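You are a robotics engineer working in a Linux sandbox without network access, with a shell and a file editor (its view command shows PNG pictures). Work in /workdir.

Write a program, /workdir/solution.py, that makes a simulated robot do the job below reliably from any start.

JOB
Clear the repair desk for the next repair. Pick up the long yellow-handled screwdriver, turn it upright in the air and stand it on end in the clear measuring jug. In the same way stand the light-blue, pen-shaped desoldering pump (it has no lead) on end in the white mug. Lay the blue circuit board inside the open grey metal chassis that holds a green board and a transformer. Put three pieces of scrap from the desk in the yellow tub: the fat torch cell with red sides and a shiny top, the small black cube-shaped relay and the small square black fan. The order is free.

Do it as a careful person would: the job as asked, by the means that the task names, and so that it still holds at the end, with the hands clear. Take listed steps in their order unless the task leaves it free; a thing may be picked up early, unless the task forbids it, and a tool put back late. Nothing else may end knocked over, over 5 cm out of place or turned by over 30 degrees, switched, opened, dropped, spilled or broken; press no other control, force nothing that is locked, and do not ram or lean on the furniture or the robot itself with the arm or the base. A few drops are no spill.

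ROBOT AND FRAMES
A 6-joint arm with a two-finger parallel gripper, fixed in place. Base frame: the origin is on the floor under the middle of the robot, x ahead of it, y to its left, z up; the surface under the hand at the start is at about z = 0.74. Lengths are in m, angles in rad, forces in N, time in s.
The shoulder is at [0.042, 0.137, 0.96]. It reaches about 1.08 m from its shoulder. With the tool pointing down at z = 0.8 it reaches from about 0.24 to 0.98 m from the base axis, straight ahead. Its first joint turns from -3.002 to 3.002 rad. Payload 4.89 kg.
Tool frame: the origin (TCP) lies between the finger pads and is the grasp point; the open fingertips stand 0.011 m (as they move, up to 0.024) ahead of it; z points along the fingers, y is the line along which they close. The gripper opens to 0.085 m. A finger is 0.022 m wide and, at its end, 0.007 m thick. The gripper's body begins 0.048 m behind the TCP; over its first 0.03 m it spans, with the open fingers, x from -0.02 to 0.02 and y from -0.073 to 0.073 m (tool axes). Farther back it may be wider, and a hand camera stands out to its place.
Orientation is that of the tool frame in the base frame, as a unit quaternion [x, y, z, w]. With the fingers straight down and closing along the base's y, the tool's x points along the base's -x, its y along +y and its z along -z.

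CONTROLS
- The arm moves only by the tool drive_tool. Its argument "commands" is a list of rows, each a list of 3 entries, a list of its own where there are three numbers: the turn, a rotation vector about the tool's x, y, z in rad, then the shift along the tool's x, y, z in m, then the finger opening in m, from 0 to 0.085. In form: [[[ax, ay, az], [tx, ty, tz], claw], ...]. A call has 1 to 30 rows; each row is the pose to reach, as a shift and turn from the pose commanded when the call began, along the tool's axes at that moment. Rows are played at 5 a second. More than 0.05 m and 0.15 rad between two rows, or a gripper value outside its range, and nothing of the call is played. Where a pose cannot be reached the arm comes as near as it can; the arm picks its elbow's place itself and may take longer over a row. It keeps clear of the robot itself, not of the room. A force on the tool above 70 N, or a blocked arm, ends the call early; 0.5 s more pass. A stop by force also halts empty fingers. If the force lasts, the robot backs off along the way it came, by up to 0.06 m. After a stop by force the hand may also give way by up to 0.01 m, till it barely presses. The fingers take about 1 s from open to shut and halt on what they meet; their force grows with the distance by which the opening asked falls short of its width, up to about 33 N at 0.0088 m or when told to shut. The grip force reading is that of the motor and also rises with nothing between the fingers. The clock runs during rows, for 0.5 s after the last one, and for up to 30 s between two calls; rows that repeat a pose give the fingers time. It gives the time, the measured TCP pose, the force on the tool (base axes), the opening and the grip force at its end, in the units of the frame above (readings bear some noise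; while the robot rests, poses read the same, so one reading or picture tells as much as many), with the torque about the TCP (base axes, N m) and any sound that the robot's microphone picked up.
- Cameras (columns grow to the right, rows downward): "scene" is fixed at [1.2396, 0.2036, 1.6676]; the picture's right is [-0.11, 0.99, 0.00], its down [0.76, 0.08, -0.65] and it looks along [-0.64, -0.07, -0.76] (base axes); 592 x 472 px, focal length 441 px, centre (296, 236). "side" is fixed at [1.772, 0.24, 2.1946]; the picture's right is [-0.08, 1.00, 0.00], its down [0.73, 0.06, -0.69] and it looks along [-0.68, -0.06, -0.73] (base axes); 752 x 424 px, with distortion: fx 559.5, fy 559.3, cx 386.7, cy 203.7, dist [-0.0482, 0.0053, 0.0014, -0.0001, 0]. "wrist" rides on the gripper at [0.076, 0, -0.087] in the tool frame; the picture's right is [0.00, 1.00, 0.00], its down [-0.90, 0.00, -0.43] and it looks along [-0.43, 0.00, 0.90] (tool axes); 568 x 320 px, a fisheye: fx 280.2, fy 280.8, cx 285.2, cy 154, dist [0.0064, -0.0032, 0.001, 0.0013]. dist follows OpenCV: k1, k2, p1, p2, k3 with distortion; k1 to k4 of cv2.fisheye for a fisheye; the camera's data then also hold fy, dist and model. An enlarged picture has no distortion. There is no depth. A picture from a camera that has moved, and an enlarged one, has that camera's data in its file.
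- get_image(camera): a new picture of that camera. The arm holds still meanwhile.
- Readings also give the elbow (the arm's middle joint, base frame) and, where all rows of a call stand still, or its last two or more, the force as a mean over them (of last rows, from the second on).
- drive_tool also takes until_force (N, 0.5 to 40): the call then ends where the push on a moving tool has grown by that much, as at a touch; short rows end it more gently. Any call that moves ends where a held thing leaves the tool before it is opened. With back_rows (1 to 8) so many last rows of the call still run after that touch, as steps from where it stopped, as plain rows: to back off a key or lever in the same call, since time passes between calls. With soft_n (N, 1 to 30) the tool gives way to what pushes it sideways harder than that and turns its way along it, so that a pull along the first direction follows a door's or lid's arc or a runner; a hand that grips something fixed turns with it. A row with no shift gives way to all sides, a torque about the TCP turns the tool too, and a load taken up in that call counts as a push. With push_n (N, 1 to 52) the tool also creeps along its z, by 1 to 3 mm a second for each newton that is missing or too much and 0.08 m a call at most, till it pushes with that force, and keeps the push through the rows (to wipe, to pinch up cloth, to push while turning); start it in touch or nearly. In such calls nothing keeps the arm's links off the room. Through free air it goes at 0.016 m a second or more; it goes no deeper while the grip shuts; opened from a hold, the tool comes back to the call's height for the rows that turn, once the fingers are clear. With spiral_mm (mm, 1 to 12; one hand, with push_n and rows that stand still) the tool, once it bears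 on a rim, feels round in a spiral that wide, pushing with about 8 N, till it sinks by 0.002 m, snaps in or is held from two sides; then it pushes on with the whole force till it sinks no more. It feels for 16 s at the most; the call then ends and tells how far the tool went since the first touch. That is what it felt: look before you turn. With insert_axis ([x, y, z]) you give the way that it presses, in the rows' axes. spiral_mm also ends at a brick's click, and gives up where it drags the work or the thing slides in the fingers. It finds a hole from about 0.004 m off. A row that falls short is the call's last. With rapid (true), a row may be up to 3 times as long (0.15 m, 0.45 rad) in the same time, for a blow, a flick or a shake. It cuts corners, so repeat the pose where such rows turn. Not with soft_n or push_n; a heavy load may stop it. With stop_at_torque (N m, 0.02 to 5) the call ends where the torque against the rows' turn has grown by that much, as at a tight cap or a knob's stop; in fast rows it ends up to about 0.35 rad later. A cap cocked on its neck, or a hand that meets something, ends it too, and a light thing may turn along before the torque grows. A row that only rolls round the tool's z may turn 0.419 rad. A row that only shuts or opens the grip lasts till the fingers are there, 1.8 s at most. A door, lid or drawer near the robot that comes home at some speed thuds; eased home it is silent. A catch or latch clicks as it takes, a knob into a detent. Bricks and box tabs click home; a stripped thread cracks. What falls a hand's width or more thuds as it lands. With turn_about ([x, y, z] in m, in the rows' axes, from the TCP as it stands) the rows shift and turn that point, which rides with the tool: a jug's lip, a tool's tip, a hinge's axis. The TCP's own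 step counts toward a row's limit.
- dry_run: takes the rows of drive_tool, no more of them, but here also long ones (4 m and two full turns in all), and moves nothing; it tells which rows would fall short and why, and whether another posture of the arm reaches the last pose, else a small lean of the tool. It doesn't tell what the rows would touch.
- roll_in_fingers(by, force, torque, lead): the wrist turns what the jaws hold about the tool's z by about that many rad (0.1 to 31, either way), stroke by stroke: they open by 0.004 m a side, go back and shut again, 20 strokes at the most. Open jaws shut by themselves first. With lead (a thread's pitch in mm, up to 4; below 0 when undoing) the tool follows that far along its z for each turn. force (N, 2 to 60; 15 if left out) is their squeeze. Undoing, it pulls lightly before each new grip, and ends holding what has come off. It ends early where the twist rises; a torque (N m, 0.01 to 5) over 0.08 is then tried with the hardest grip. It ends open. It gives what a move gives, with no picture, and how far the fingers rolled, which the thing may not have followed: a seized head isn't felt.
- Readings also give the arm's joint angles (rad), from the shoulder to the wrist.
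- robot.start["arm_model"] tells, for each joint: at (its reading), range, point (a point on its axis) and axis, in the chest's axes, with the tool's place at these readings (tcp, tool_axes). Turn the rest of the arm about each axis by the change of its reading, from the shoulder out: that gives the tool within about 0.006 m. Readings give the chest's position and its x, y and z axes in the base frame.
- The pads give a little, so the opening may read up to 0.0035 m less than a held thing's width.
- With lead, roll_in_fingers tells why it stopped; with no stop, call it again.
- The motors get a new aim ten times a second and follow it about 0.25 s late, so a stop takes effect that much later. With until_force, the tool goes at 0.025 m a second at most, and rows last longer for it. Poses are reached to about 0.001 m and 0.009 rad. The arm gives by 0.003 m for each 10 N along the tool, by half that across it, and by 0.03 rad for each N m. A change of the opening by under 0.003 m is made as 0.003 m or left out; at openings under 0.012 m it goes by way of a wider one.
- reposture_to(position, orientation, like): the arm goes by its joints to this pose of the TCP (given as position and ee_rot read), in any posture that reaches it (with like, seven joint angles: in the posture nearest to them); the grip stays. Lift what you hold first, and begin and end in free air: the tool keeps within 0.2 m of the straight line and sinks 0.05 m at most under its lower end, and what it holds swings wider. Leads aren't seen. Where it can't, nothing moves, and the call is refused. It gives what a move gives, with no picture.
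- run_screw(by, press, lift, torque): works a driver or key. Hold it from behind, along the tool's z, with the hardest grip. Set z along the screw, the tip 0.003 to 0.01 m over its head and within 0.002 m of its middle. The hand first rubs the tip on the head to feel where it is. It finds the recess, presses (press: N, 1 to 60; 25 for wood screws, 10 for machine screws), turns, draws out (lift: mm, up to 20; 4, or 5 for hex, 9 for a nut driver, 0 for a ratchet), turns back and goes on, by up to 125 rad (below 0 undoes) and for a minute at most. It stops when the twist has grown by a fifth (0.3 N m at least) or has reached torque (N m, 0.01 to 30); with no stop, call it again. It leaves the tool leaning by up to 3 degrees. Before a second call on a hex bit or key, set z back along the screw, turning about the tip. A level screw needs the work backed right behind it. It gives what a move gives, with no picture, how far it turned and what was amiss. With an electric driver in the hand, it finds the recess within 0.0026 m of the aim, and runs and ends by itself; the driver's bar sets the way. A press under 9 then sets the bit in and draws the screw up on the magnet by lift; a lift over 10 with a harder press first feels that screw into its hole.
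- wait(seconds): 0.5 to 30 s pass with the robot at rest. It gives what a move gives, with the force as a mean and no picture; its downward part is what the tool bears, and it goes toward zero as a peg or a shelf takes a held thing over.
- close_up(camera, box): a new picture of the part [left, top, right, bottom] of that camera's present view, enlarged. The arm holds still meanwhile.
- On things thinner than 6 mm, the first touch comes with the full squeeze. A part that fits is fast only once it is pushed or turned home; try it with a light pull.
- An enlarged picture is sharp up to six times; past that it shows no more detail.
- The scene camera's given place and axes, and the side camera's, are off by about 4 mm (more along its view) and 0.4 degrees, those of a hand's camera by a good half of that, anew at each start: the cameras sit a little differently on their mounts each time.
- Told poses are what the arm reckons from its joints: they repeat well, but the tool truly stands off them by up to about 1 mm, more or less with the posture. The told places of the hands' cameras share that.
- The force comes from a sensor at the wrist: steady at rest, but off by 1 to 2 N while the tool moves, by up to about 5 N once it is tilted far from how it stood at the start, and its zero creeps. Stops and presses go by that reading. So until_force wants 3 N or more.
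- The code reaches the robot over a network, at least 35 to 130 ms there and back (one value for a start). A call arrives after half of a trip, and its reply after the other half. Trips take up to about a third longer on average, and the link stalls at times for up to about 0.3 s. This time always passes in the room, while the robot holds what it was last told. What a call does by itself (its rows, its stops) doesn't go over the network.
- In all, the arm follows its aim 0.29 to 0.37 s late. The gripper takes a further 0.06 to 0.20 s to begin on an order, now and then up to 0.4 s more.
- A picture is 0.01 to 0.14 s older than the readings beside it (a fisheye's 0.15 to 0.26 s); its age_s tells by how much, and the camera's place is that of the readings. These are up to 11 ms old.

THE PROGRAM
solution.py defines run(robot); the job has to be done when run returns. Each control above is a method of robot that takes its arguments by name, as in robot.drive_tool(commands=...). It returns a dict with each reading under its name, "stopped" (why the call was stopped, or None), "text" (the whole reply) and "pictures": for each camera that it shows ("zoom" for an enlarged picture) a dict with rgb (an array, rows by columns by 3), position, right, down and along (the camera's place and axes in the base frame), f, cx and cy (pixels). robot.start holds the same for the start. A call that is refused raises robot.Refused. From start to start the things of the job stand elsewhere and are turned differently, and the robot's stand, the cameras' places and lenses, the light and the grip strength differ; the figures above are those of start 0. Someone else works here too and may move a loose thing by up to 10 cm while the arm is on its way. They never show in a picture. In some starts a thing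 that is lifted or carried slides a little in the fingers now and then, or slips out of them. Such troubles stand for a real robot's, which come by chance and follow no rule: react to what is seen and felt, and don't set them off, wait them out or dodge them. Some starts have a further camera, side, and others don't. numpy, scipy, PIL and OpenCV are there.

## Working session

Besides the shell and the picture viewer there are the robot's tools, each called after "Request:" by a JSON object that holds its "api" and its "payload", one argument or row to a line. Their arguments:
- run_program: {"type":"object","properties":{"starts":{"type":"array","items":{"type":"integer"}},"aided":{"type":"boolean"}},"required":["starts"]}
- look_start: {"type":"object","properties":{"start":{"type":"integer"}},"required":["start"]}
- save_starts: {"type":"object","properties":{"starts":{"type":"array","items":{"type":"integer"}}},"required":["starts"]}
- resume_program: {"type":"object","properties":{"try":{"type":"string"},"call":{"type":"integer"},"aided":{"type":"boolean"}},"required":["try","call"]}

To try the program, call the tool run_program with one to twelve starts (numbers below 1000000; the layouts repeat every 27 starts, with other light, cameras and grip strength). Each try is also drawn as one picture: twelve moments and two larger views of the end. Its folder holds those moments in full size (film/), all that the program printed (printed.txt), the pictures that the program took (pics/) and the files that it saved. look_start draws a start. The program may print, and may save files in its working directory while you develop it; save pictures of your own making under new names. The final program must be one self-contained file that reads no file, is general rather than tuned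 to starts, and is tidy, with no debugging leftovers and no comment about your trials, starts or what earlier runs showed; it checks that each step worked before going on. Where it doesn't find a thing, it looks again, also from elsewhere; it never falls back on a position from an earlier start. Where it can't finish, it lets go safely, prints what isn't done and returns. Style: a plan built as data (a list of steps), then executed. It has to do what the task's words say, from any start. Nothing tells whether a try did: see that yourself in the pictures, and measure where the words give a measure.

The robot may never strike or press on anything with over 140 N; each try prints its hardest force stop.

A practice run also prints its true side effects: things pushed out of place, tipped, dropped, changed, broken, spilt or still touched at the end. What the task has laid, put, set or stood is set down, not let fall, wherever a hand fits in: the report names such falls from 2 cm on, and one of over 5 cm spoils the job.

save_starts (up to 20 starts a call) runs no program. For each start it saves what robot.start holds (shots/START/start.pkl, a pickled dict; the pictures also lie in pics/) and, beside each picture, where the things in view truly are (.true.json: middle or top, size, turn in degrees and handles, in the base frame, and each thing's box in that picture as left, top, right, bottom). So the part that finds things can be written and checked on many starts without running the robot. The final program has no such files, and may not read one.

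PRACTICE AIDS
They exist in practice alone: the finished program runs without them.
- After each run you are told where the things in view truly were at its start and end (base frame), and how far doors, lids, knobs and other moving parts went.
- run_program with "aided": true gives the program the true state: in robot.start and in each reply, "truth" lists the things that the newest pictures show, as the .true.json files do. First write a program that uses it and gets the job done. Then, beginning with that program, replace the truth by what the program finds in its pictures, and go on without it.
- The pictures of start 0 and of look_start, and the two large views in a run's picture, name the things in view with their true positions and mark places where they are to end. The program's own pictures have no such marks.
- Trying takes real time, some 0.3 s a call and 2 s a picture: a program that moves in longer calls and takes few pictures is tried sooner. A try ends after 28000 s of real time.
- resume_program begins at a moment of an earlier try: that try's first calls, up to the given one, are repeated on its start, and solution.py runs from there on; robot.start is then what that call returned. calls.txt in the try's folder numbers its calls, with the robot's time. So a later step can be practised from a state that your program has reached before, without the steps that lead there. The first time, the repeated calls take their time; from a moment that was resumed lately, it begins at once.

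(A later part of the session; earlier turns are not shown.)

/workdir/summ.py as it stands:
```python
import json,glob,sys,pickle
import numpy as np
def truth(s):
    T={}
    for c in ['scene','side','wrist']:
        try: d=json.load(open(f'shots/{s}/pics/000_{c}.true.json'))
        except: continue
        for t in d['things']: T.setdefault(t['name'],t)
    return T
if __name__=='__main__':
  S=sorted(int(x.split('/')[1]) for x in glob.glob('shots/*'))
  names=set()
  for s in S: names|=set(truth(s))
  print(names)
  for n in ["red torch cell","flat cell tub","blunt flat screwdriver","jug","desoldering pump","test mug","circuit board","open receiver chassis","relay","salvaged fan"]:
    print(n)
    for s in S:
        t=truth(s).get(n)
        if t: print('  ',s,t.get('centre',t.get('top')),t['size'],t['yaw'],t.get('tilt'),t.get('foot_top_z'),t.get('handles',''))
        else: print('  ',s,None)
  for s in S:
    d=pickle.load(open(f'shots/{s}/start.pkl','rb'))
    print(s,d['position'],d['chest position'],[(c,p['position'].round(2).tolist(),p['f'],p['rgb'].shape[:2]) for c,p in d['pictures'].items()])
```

View /workdir/v/sc0.png

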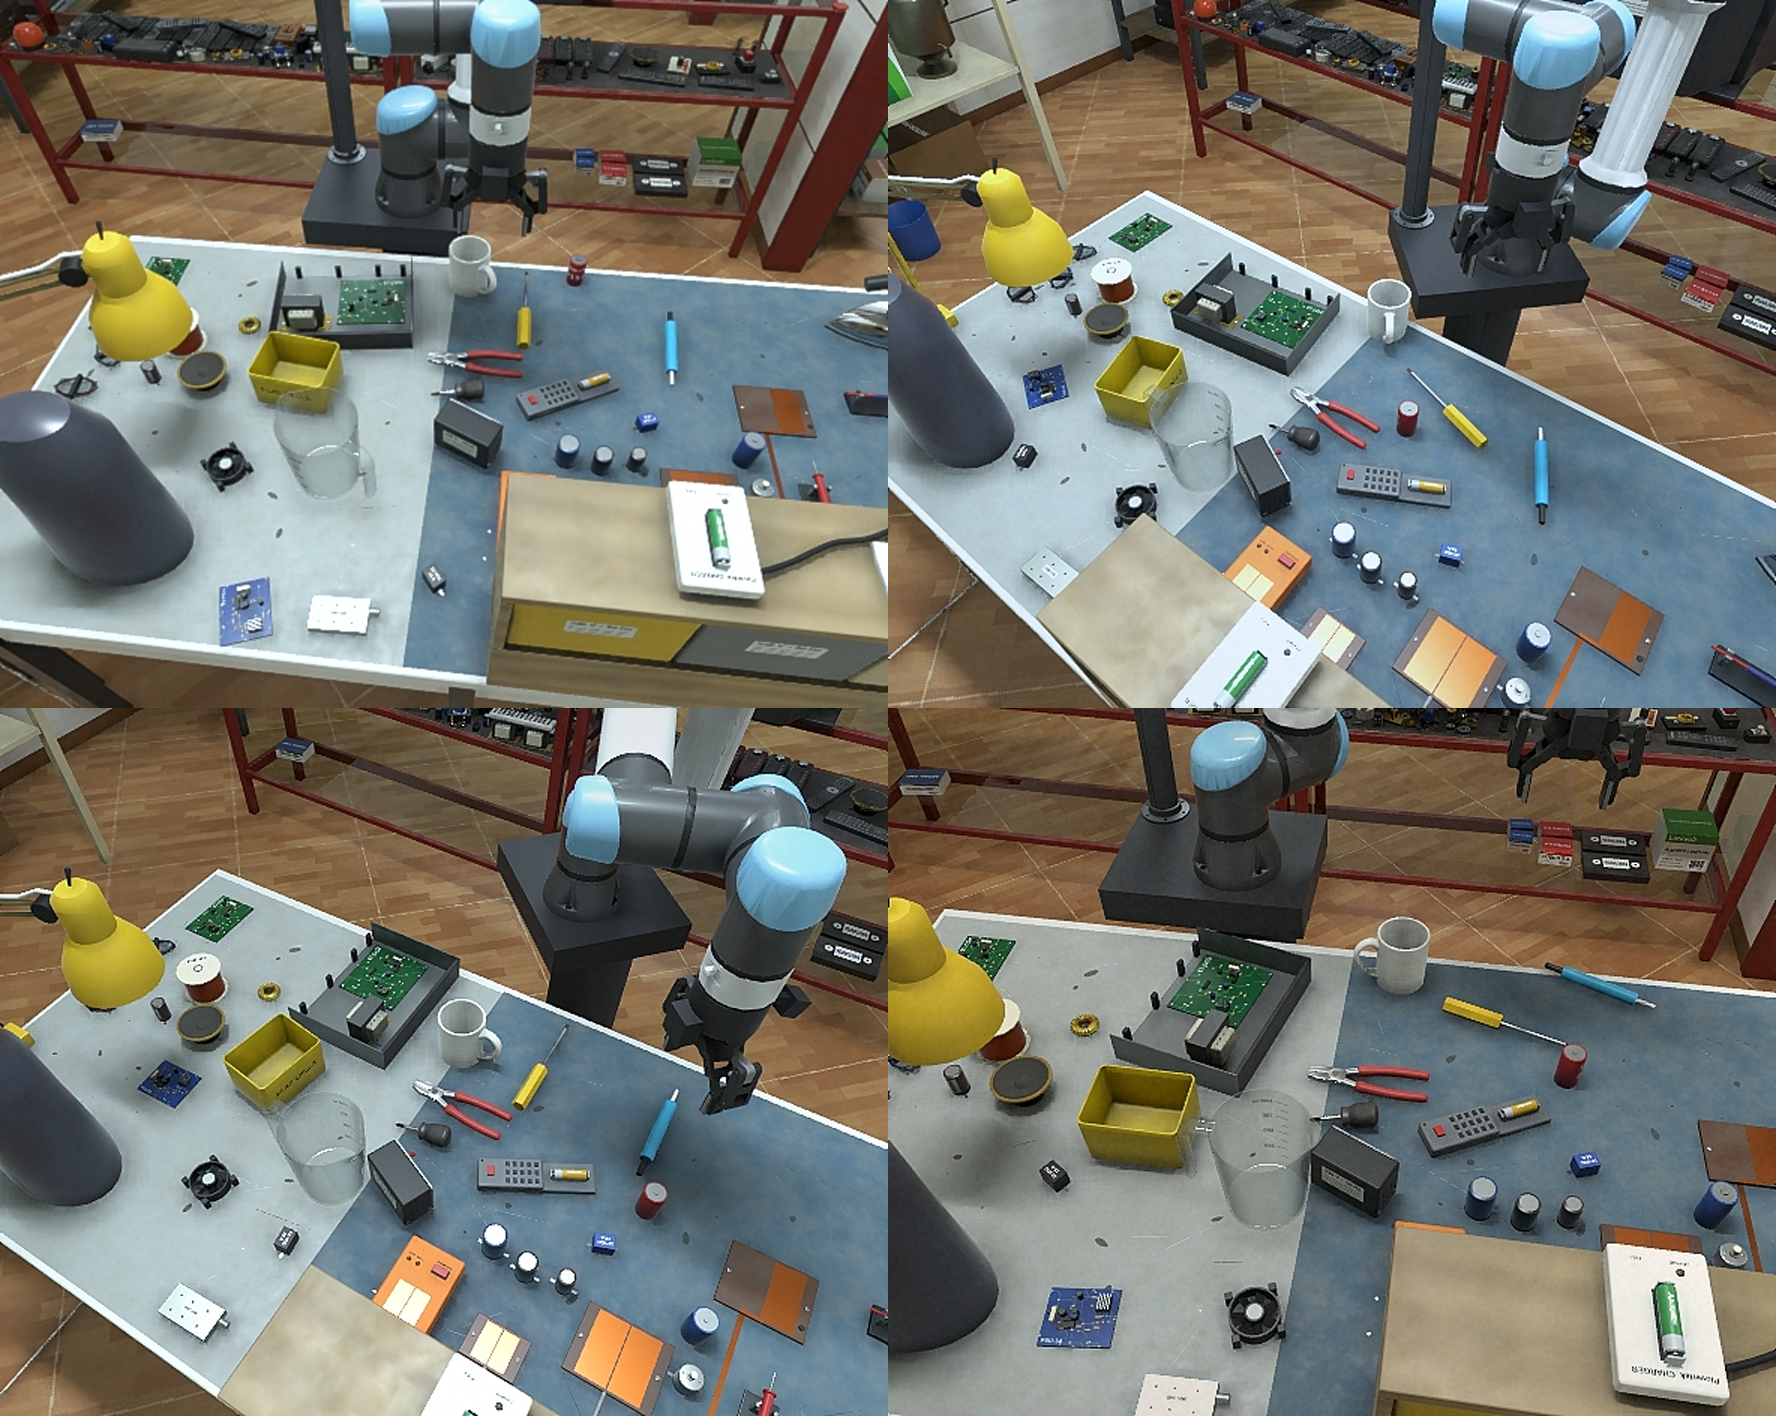

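Request:
{"api": "save_starts", "payload": {
  "starts": [20,21,22,23,24,25,26,27,28,29,30,31,32,33,34,35,36,37,38,39]
}}

```text
shots/20: start.pkl, pics/000_scene.true.json, pics/000_wrist.true.json, pics/000_side.true.json
shots/21: start.pkl, pics/000_scene.true.json, pics/000_wrist.true.json, pics/000_side.true.json
shots/22: start.pkl, pics/000_scene.true.json, pics/000_wrist.true.json, pics/000_side.true.json
shots/23: start.pkl, pics/000_scene.true.json, pics/000_wrist.true.json, pics/000_side.true.json
shots/24: start.pkl, pics/000_scene.true.json, pics/000_wrist.true.json, pics/000_side.true.json
shots/25: start.pkl, pics/000_scene.true.json, pics/000_wrist.true.json, pics/000_side.true.json
shots/26: start.pkl, pics/000_scene.true.json, pics/000_wrist.true.json, pics/000_side.true.json
shots/27: start.pkl, pics/000_scene.true.json, pics/000_wrist.true.json, pics/000_side.true.json
shots/28: start.pkl, pics/000_scene.true.json, pics/000_wrist.true.json, pics/000_side.true.json
shots/29: start.pkl, pics/000_scene.true.json, pics/000_wrist.true.json, pics/000_side.true.json
shots/30: start.pkl, pics/000_scene.true.json, pics/000_wrist.true.json, pics/000_side.true.json
shots/31: start.pkl, pics/000_scene.true.json, pics/000_wrist.true.json, pics/000_side.true.json
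shots/32: start.pkl, pics/000_scene.true.json, pics/000_wrist.true.json, pics/000_side.true.json
shots/33: start.pkl, pics/000_scene.true.json, pics/000_wrist.true.json, pics/000_side.true.json
shots/34: start.pkl, pics/000_scene.true.json, pics/000_wrist.true.json, pics/000_side.true.json
shots/35: start.pkl, pics/000_scene.true.json, pics/000_wrist.true.json, pics/000_side.true.json
shots/36: start.pkl, pics/000_scene.true.json, pics/000_wrist.true.json, pics/000_side.true.json
shots/37: start.pkl, pics/000_scene.true.json, pics/000_wrist.true.json, pics/000_side.true.json
shots/38: start.pkl, pics/000_scene.true.json, pics/000_wrist.true.json, pics/000_side.true.json
shots/39: start.pkl, pics/000_scene.true.json, pics/000_wrist.true.json, pics/000_side.true.json
```

View /workdir/v/sc4.png

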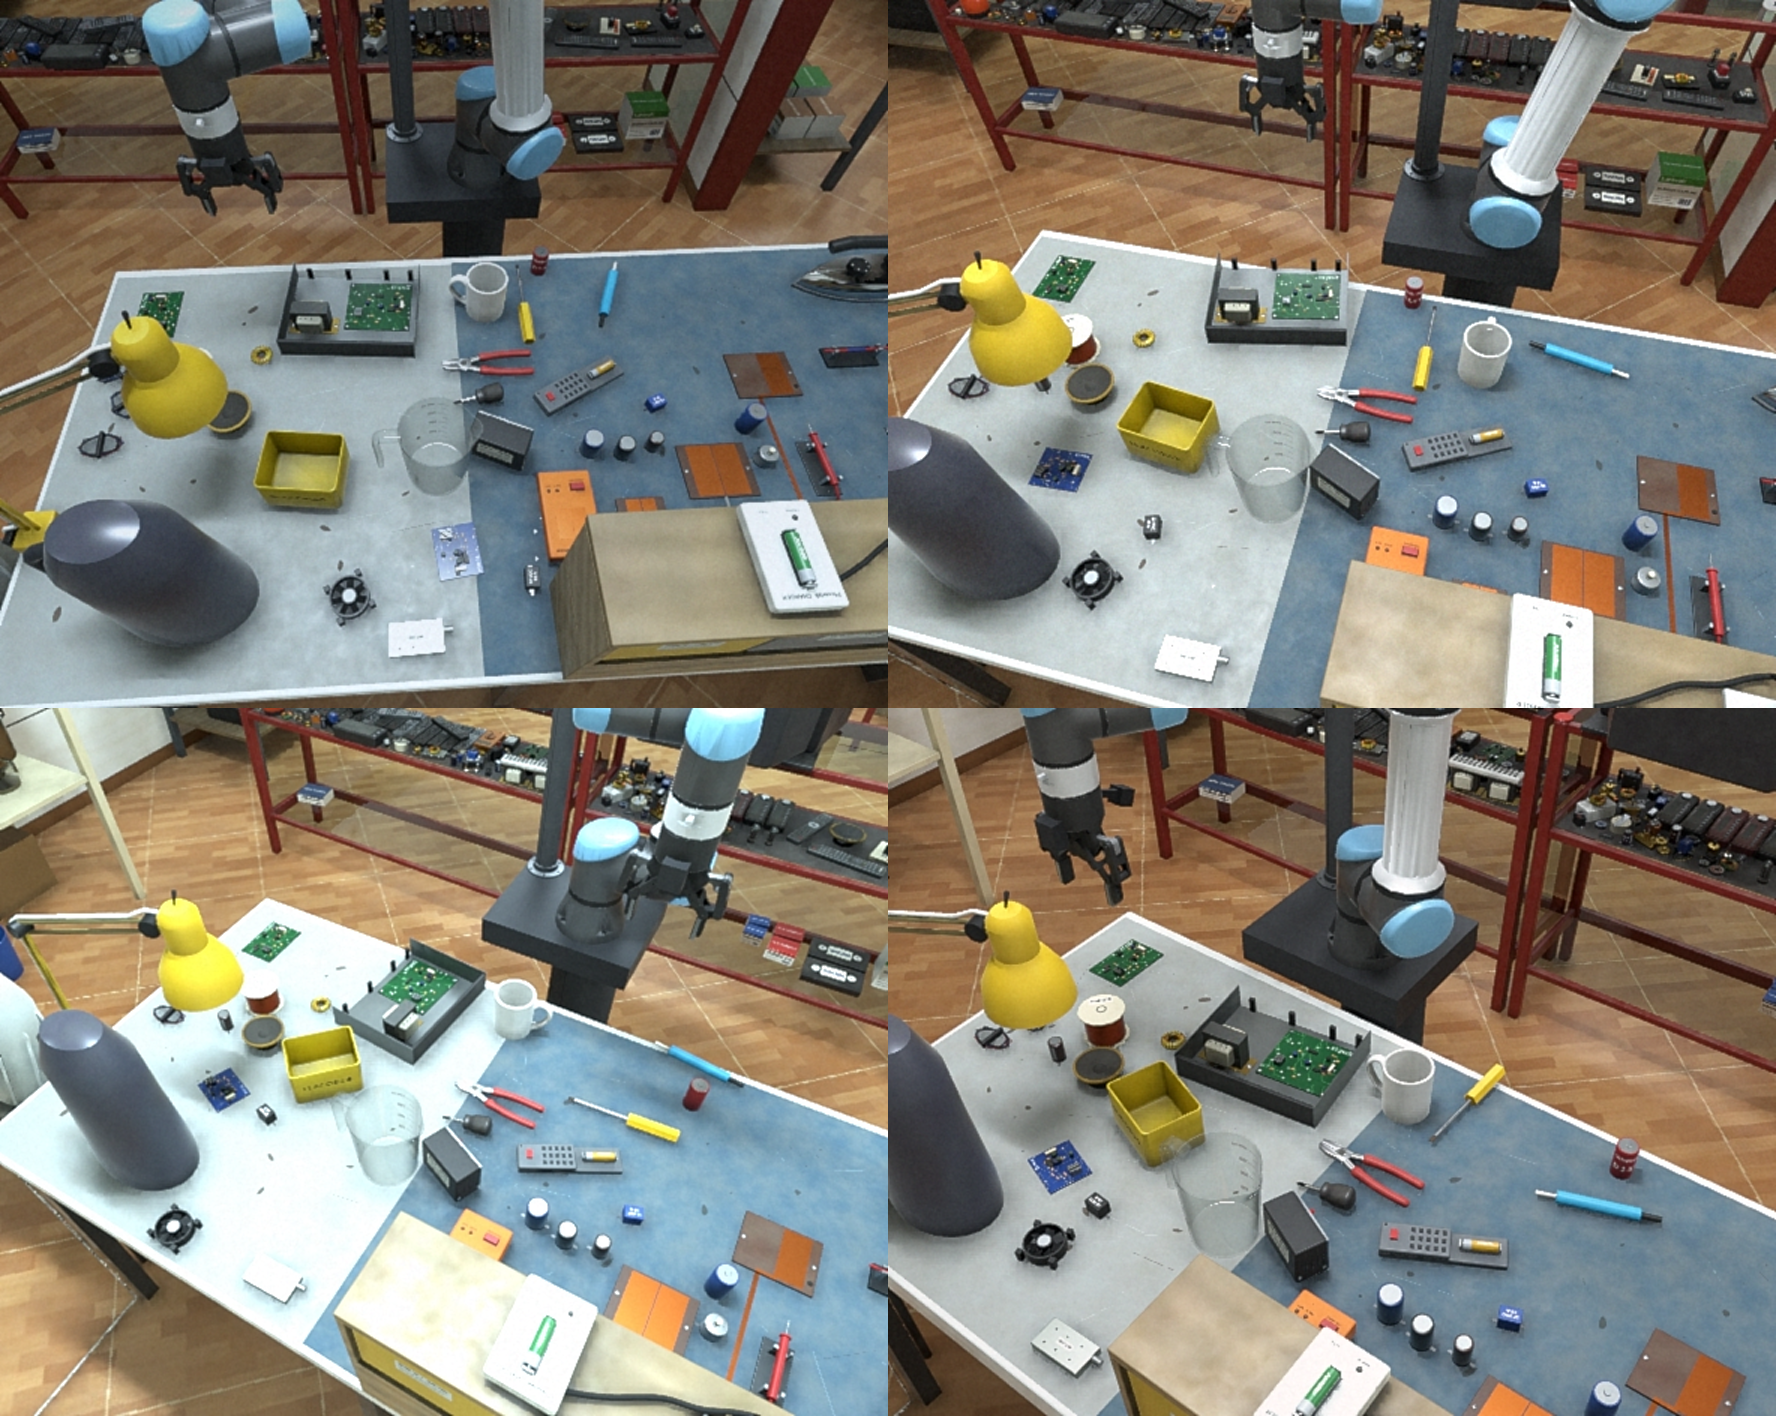

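View /workdir/v/sc8.png

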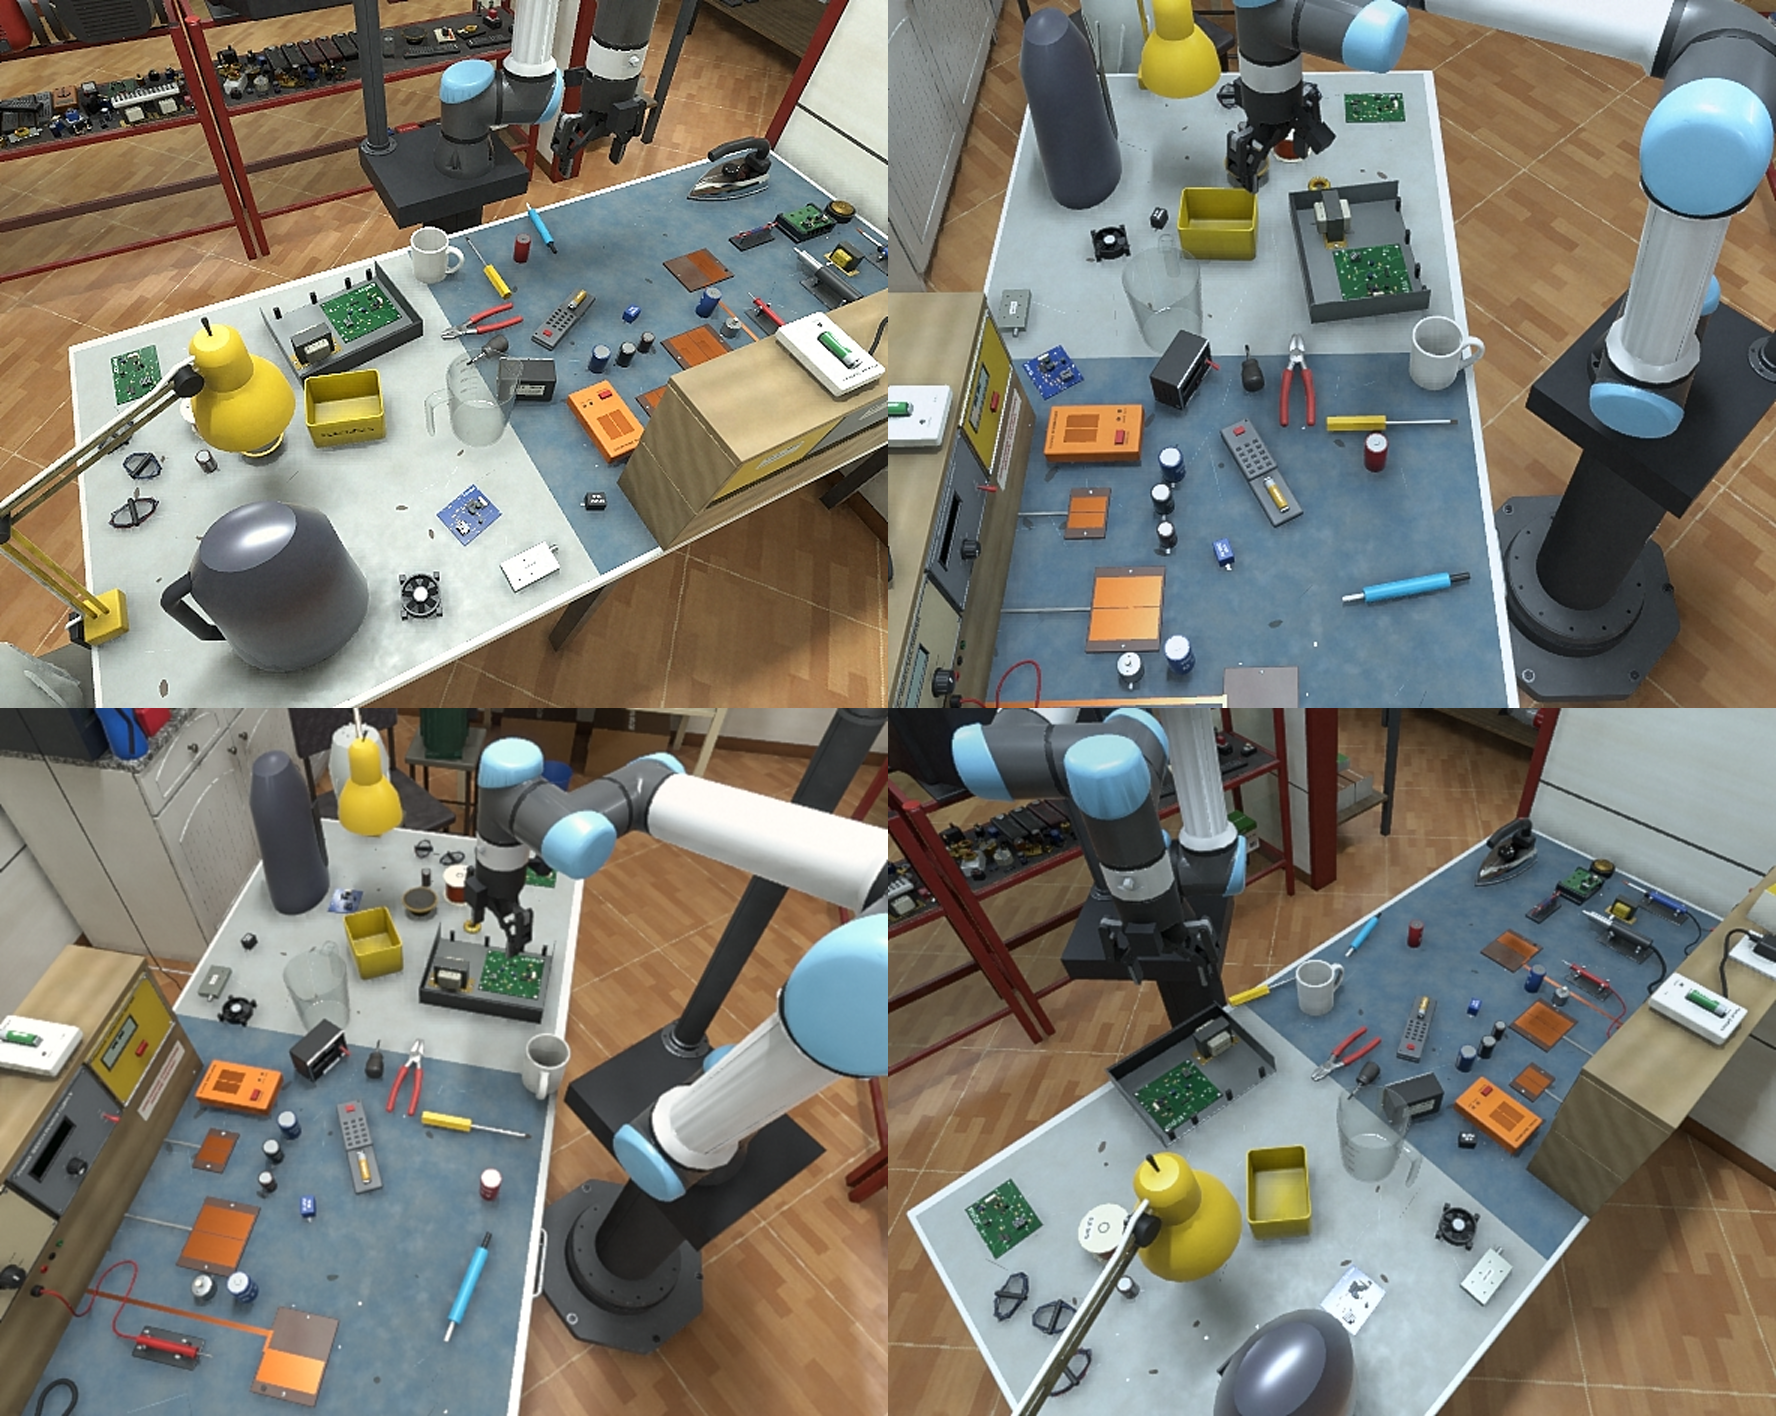

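```bash
cd /workdir; cat > deskframe.py <<'E'
from summ import *
REF={'pliers':([0.457,0.174],-90),'remote tester':([0.645,0.175],-115),'stubby screwdriver':([0.54,0.15],-80),'open-backed remote':([0.52,0.34],-152)}
def frame(s):
    T=truth(s)
    for n,(p,y) in REF.items():
        if n in T:
            a=np.radians(T[n]['yaw']-y); R=np.array([[np.cos(a),-np.sin(a)],[np.sin(a),np.cos(a)]])
            t=np.array(T[n]['centre'][:2])-R@np.array(p)
            return R,t,np.degrees(a)
if __name__=='__main__':
  N=["red torch cell","flat cell tub","blunt flat screwdriver","jug","desoldering pump","test mug","circuit board","open receiver chassis","relay","salvaged fan"]
  oth={}
  for s in range(30):
    f=frame(s); T=truth(s)
    if f is None: print(s,None,list(T)); continue
    R,t,a=f
    o=R.T@(-t)
    out=f'{s:2d} a={(a+180)%360-180:4.0f} base=({o[0]:.2f},{o[1]:.2f}) '
    for n in N:
        x=T.get(n) or (T.get('measuring jug') if n=='jug' else None)
        if x:
            p=R.T@(np.array(x.get('centre',x.get('top'))[:2])-t); out+=f'{n.split()[-1][:3]}({p[0]:.2f},{p[1]:.2f}) '
    out+=' rmax %.2f'%max(np.hypot(*T[n]['centre'][:2]) for n in ['relay','salvaged fan','circuit board'] if n in T)
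    print(out)
    for n,x in T.items():
        if n not in N:
            p=R.T@(np.array(x.get('centre',x.get('top'))[:2])-t); oth.setdefault(n,[]).append((p.round(3).tolist(),x.get('size'),x.get('foot_top_z')))
  for n,v in oth.items(): print(n,len(v),v[0],np.ptp([a[0] for a in v],axis=0))
E
python3 deskframe.py; grep -ho '{"name": "measuring jug[^}]*}' shots/*/pics/*.true.json | head -5
```

```text
 0 a=   0 base=(0.00,0.00) cel(0.22,0.36) tub(0.55,-0.13) scr(0.32,0.26) jug(0.71,-0.04) pum(0.39,0.53) mug(0.26,0.14) boa(0.94,-0.11) cha(0.36,-0.09) rel(0.87,0.15) fan(0.73,-0.20)  rmax 0.95
 1 a= -45 base=(-0.10,0.20) cel(0.41,0.29) tub(0.62,-0.11) scr(0.33,0.32) jug(0.67,0.07) pum(0.36,0.52) mug(0.24,0.14) boa(0.72,-0.28) cha(0.36,-0.09) rel(0.84,-0.17) fan(0.79,0.04)  rmax 1.01
 2 a=  45 base=(-0.10,0.20) cel(0.48,0.50) tub(0.56,-0.12) scr(0.32,0.26) jug(0.67,0.07) pum(0.35,0.48) boa(0.67,-0.28) cha(0.33,-0.07) rel(0.79,0.07) fan(0.78,-0.08)  rmax 0.92
 3 a=   0 base=(0.00,-0.10) cel(0.42,0.45) tub(0.60,-0.11) scr(0.33,0.37) jug(0.67,0.07) pum(0.22,0.51) mug(0.24,0.20) boa(0.86,-0.11) cha(0.37,-0.07) rel(0.69,-0.20) fan(0.83,0.09)  rmax 0.86
4 None ['red torch cell', 'flat cell tub', 'blunt flat screwdriver', 'jug', 'desoldering pump', 'test mug', 'circuit board', 'open receiver chassis', 'relay', 'salvaged fan', 'ring choke', 'yellow clamp lamp top switch', 'thick copper wire spool', 'speaker driver', 'medium capacitor']
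5 None ['red torch cell', 'flat cell tub', 'blunt flat screwdriver', 'jug', 'desoldering pump', 'test mug', 'circuit board', 'open receiver chassis', 'relay', 'salvaged fan']
 6 a=   0 base=(-0.10,0.15) cel(0.29,0.49) tub(0.57,-0.14) scr(0.39,0.39) jug(0.67,0.07) pum(0.20,0.48) mug(0.28,0.13) boa(0.69,-0.29) cha(0.33,-0.09) rel(0.70,-0.18) fan(0.95,-0.16)  rmax 1.09
7 None ['red torch cell', 'flat cell tub', 'blunt flat screwdriver', 'jug', 'desoldering pump', 'test mug', 'circuit board', 'open receiver chassis', 'relay', 'salvaged fan', 'yellow clamp lamp top switch', 'speaker driver', 'thick copper wire spool', 'medium capacitor', 'ring choke', 'dead steam cleaner']
 8 a=   0 base=(-0.05,0.35) cel(0.32,0.35) tub(0.57,-0.14) scr(0.32,0.26) pum(0.26,0.44) boa(0.82,-0.02) cha(0.36,-0.09) rel(0.89,0.17) fan(0.91,-0.14)  rmax 1.08
 9 a=  45 base=(-0.10,0.25) cel(0.35,0.32) tub(0.60,-0.13) scr(0.32,0.26) jug(0.67,0.07) pum(0.32,0.53) mug(0.25,0.16) boa(0.86,0.15) cha(0.36,-0.08) rel(0.71,-0.18) fan(0.79,-0.12)  rmax 0.96
10 a= -45 base=(-0.10,0.20) cel(0.28,0.38) tub(0.62,-0.13) scr(0.32,0.26) jug(0.67,0.07) pum(0.28,0.54) mug(0.22,0.12) boa(0.74,-0.29) cha(0.36,-0.11) rel(0.91,-0.10) fan(0.86,0.09)  rmax 1.05
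11 None ['red torch cell', 'flat cell tub', 'blunt flat screwdriver', 'jug', 'desoldering pump', 'test mug', 'circuit board', 'open receiver chassis', 'relay', 'salvaged fan', 'yellow clamp lamp top switch', 'ring choke', 'speaker driver', 'measuring jug', 'thick copper wire spool']
12 None ['red torch cell', 'flat cell tub', 'blunt flat screwdriver', 'jug', 'desoldering pump', 'circuit board', 'open receiver chassis', 'relay', 'salvaged fan', 'yellow clamp lamp top switch', 'ring choke', 'speaker driver', 'thick copper wire spool', 'medium capacitor']
13 a=  45 base=(-0.05,0.25) cel(0.40,0.30) tub(0.56,-0.12) scr(0.33,0.31) jug(0.67,0.07) pum(0.25,0.52) mug(0.25,0.13) boa(0.75,-0.13) cha(0.35,-0.05) rel(0.85,0.17) fan(0.96,-0.11)  rmax 1.07
14 None ['red torch cell', 'flat cell tub', 'blunt flat screwdriver', 'jug', 'desoldering pump', 'test mug', 'circuit board', 'open receiver chassis', 'relay', 'salvaged fan']
15 a=  45 base=(-0.10,0.25) cel(0.41,0.42) tub(0.59,-0.15) scr(0.32,0.42) jug(0.63,-0.01) pum(0.23,0.56) mug(0.25,0.17) boa(0.81,0.07) cha(0.36,-0.08) rel(0.78,0.14) fan(0.90,-0.13)  rmax 1.07
16 a=   0 base=(-0.05,0.05) cel(0.48,0.48) tub(0.60,-0.11) scr(0.36,0.35) jug(0.67,0.07) pum(0.23,0.48) mug(0.29,0.14) boa(0.79,-0.11) cha(0.36,-0.09) rel(0.69,-0.22) fan(0.96,-0.09)  rmax 1.02
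17 a=  45 base=(-0.05,0.15) cel(0.35,0.30) tub(0.70,-0.16) scr(0.30,0.30) jug(0.67,0.07) pum(0.32,0.53) mug(0.28,0.10) boa(0.82,0.11) cha(0.26,-0.12) rel(0.88,-0.17) fan(0.98,-0.08)  rmax 1.05
18 a=   0 base=(-0.05,0.25) cel(0.23,0.17) tub(0.76,-0.10) scr(0.32,0.26) jug(0.67,0.07) pum(0.27,0.48) mug(0.31,0.17) boa(0.95,-0.09) cha(0.28,-0.03) rel(0.87,0.01) fan(0.85,0.09)  rmax 1.06
19 a=   0 base=(-0.15,0.25) cel(0.24,0.31) tub(0.60,-0.11) scr(0.32,0.26) jug(0.71,0.04) pum(0.36,0.41) mug(0.36,0.14) boa(0.72,-0.14) cha(0.29,-0.07) rel(0.79,0.16) fan(0.89,-0.08)  rmax 1.09
20 a=  45 base=(-0.10,0.15) cel(0.46,0.52) tub(0.57,-0.11) scr(0.36,0.38) jug(0.67,0.07) pum(0.20,0.39) mug(0.27,0.17) boa(0.70,-0.21) cha(0.31,-0.08) rel(0.91,0.16) fan(0.81,0.08)  rmax 1.01
21 a=  45 base=(-0.05,0.15) cel(0.37,0.51) tub(0.58,-0.00) scr(0.35,0.31) jug(0.79,-0.06) pum(0.25,0.46) boa(0.71,-0.31) cha(0.36,-0.08) rel(0.89,0.13) fan(0.94,-0.14)  rmax 1.03
22 None ['red torch cell', 'flat cell tub', 'blunt flat screwdriver', 'jug', 'desoldering pump', 'test mug', 'circuit board', 'open receiver chassis', 'relay', 'salvaged fan', 'ring choke', 'thick copper wire spool', 'yellow clamp lamp top switch', 'speaker driver', 'medium capacitor']
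23 a=   0 base=(-0.05,0.15) cel(0.39,0.11) tub(0.58,-0.12) scr(0.35,0.45) jug(0.67,0.07) pum(0.21,0.33) mug(0.30,0.16) boa(0.81,-0.09) cha(0.32,-0.12) rel(0.82,0.20) fan(0.95,-0.13)  rmax 1.04
24 a=  45 base=(-0.05,0.25) cel(0.28,0.52) tub(0.60,-0.11) scr(0.27,0.27) jug(0.67,0.07) pum(0.36,0.42) mug(0.25,0.18) boa(0.72,-0.18) cha(0.38,-0.06) rel(0.83,0.05) fan(0.95,-0.11)  rmax 1.07
25 a=  45 base=(-0.10,0.20) cel(0.34,0.37) tub(0.71,-0.25) scr(0.32,0.26) jug(0.67,0.07) pum(0.32,0.54) mug(0.35,0.10) boa(0.58,-0.12) cha(0.33,-0.10) rel(0.85,0.14) fan(0.76,-0.11)  rmax 0.95
26 a=  45 base=(-0.15,0.20) cel(0.51,0.48) tub(0.60,-0.11) scr(0.33,0.32) jug(0.67,0.07) pum(0.22,0.22) mug(0.32,0.13) boa(0.68,-0.28) cha(0.34,-0.06) rel(0.78,-0.17) fan(0.84,0.12)  rmax 1.00
27 a=   0 base=(0.00,0.00) cel(0.22,0.36) tub(0.55,-0.13) scr(0.32,0.26) jug(0.71,-0.04) pum(0.39,0.53) mug(0.26,0.14) boa(0.94,-0.11) cha(0.36,-0.09) rel(0.87,0.15) fan(0.73,-0.20)  rmax 0.95
28 a= -45 base=(-0.10,0.20) cel(0.41,0.29) tub(0.63,-0.11) scr(0.33,0.32) jug(0.67,0.07) pum(0.36,0.52) mug(0.23,0.13) boa(0.72,-0.28) cha(0.36,-0.09) rel(0.84,-0.17) fan(0.79,0.04)  rmax 1.01
29 a=  45 base=(-0.10,0.20) cel(0.48,0.50) tub(0.56,-0.12) scr(0.32,0.26) jug(0.67,0.07) pum(0.35,0.47) mug(0.36,0.14) boa(0.67,-0.28) cha(0.33,-0.07) rel(0.79,0.07) fan(0.78,-0.09)  rmax 0.92
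pliers 17 ([0.457, 0.174], [0.173, 0.04, 0.016], [0.738, 0.757]) [0. 0.]
stubby screwdriver 14 ([0.54, 0.15], [0.095, 0.036, 0.033], [0.74, 0.773]) [0.001 0.002]
remote tester power switch 11 ([0.596, 0.16], None, None) [0.001 0.001]
open-backed remote power button 18 ([0.553, 0.278], None, None) [0.001 0.001]
remote tester 11 ([0.645, 0.175], [0.1, 0.05, 0.075], [0.74, 0.815]) [0.001 0.   ]
open-backed remote 15 ([0.52, 0.34], [0.05, 0.18, 0.023], [0.74, 0.763]) [0.001 0.001]
yellow penlight cell 12 ([0.496, 0.384], [0.013, 0.049, 0.013], [0.753, 0.766]) [0.001 0.001]
medium capacitor 3 ([0.651, 0.445], [0.039, 0.024, 0.04], [0.74, 0.78]) [0.001 0.001]
blue torch cell 2 ([0.62, 0.62], [0.033, 0.033, 0.062], [0.74, 0.801]) [0.    0.001]
large capacitor 5 ([0.661, 0.39], [0.044, 0.029, 0.045], [0.74, 0.785]) [0.001 0.001]
reservoir capacitor 2 ([0.65, 0.335], [0.049, 0.034, 0.05], [0.74, 0.79]) [0.001 0.   ]
capacitor tester test button 2 ([0.862, 0.334], None, None) [0. 0.]
measuring jug 6 ([0.671, 0.054], [0.173, 0.12, 0.145], [0.74, 0.885]) [0.002 0.001]
yellow clamp lamp top switch 3 ([0.644, -0.285], None, None) [0. 0.]
ring choke 1 ([0.421, -0.258], [0.043, 0.041, 0.015], [0.74, 0.755]) [0. 0.]
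thick copper wire spool 1 ([0.473, -0.367], [0.08, 0.08, 0.06], [0.74, 0.8]) [0. 0.]
speaker driver 1 ([0.555, -0.297], [0.084, 0.084, 0.034], [0.74, 0.774]) [0. 0.]
{"name": "measuring jug", "centre": [0.441, -0.648, 0.812], "size": [0.173, 0.12, 0.145], "yaw": -135.0, "tilt": 0, "foot_top_z": [0.74, 0.885], "handles": [[0.385, -0.705, 0.82]], "box": [188, 155, 234, 216]}
{"name": "measuring jug", "centre": [0.441, -0.648, 0.812], "size": [0.173, 0.12, 0.145], "yaw": -135.0, "tilt": 0, "foot_top_z": [0.74, 0.885], "handles": [[0.385, -0.705, 0.82]], "box": [395, 227, 442, 288]}
{"name": "measuring jug", "centre": [0.441, -0.648, 0.812], "size": [0.173, 0.12, 0.145], "yaw": -135.0, "tilt": 0, "foot_top_z": [0.74, 0.885], "handles": [[0.385, -0.705, 0.82]], "box": [80, 183, 176, 291]}
{"name": "measuring jug", "centre": [0.62, 0.474, 0.812], "size": [0.173, 0.12, 0.145], "yaw": 46.0, "tilt": 0, "foot_top_z": [0.74, 0.885], "handles": [[0.677, 0.531, 0.82]], "box": [299, 252, 356, 320]}
{"name": "measuring jug", "centre": [0.62, 0.474, 0.812], "size": [0.173, 0.12, 0.145], "yaw": 46.0, "tilt": 0, "foot_top_z": [0.74, 0.885], "handles": [[0.677, 0.531, 0.82]], "box": [311, 218, 364, 306]}
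```

```bash
cd /workdir; python3 -c "
import cv2,numpy as np
S=[12,13,15,17,18,19,20,21,22,23,25,26]
ims=[cv2.imread(f'shots/{s}/pics/000_scene.png') for s in S]
for s,i in zip(S,ims): cv2.putText(i,str(s),(5,25),0,0.9,(0,255,255),2)
cv2.imwrite('v/a.png',np.vstack([np.hstack(ims[k:k+3]) for k in range(0,12,3)]))
S=[0,1,2,3]
ims=[cv2.resize(cv2.imread(f'shots/{s}/pics/000_wrist.png'),None,fx=1.5,fy=1.5,interpolation=cv2.INTER_CUBIC) for s in S]
cv2.imwrite('v/b.png',np.vstack([np.hstack(ims[k:k+2]) for k in range(0,4,2)]))
"
```

```text
(no output)
```

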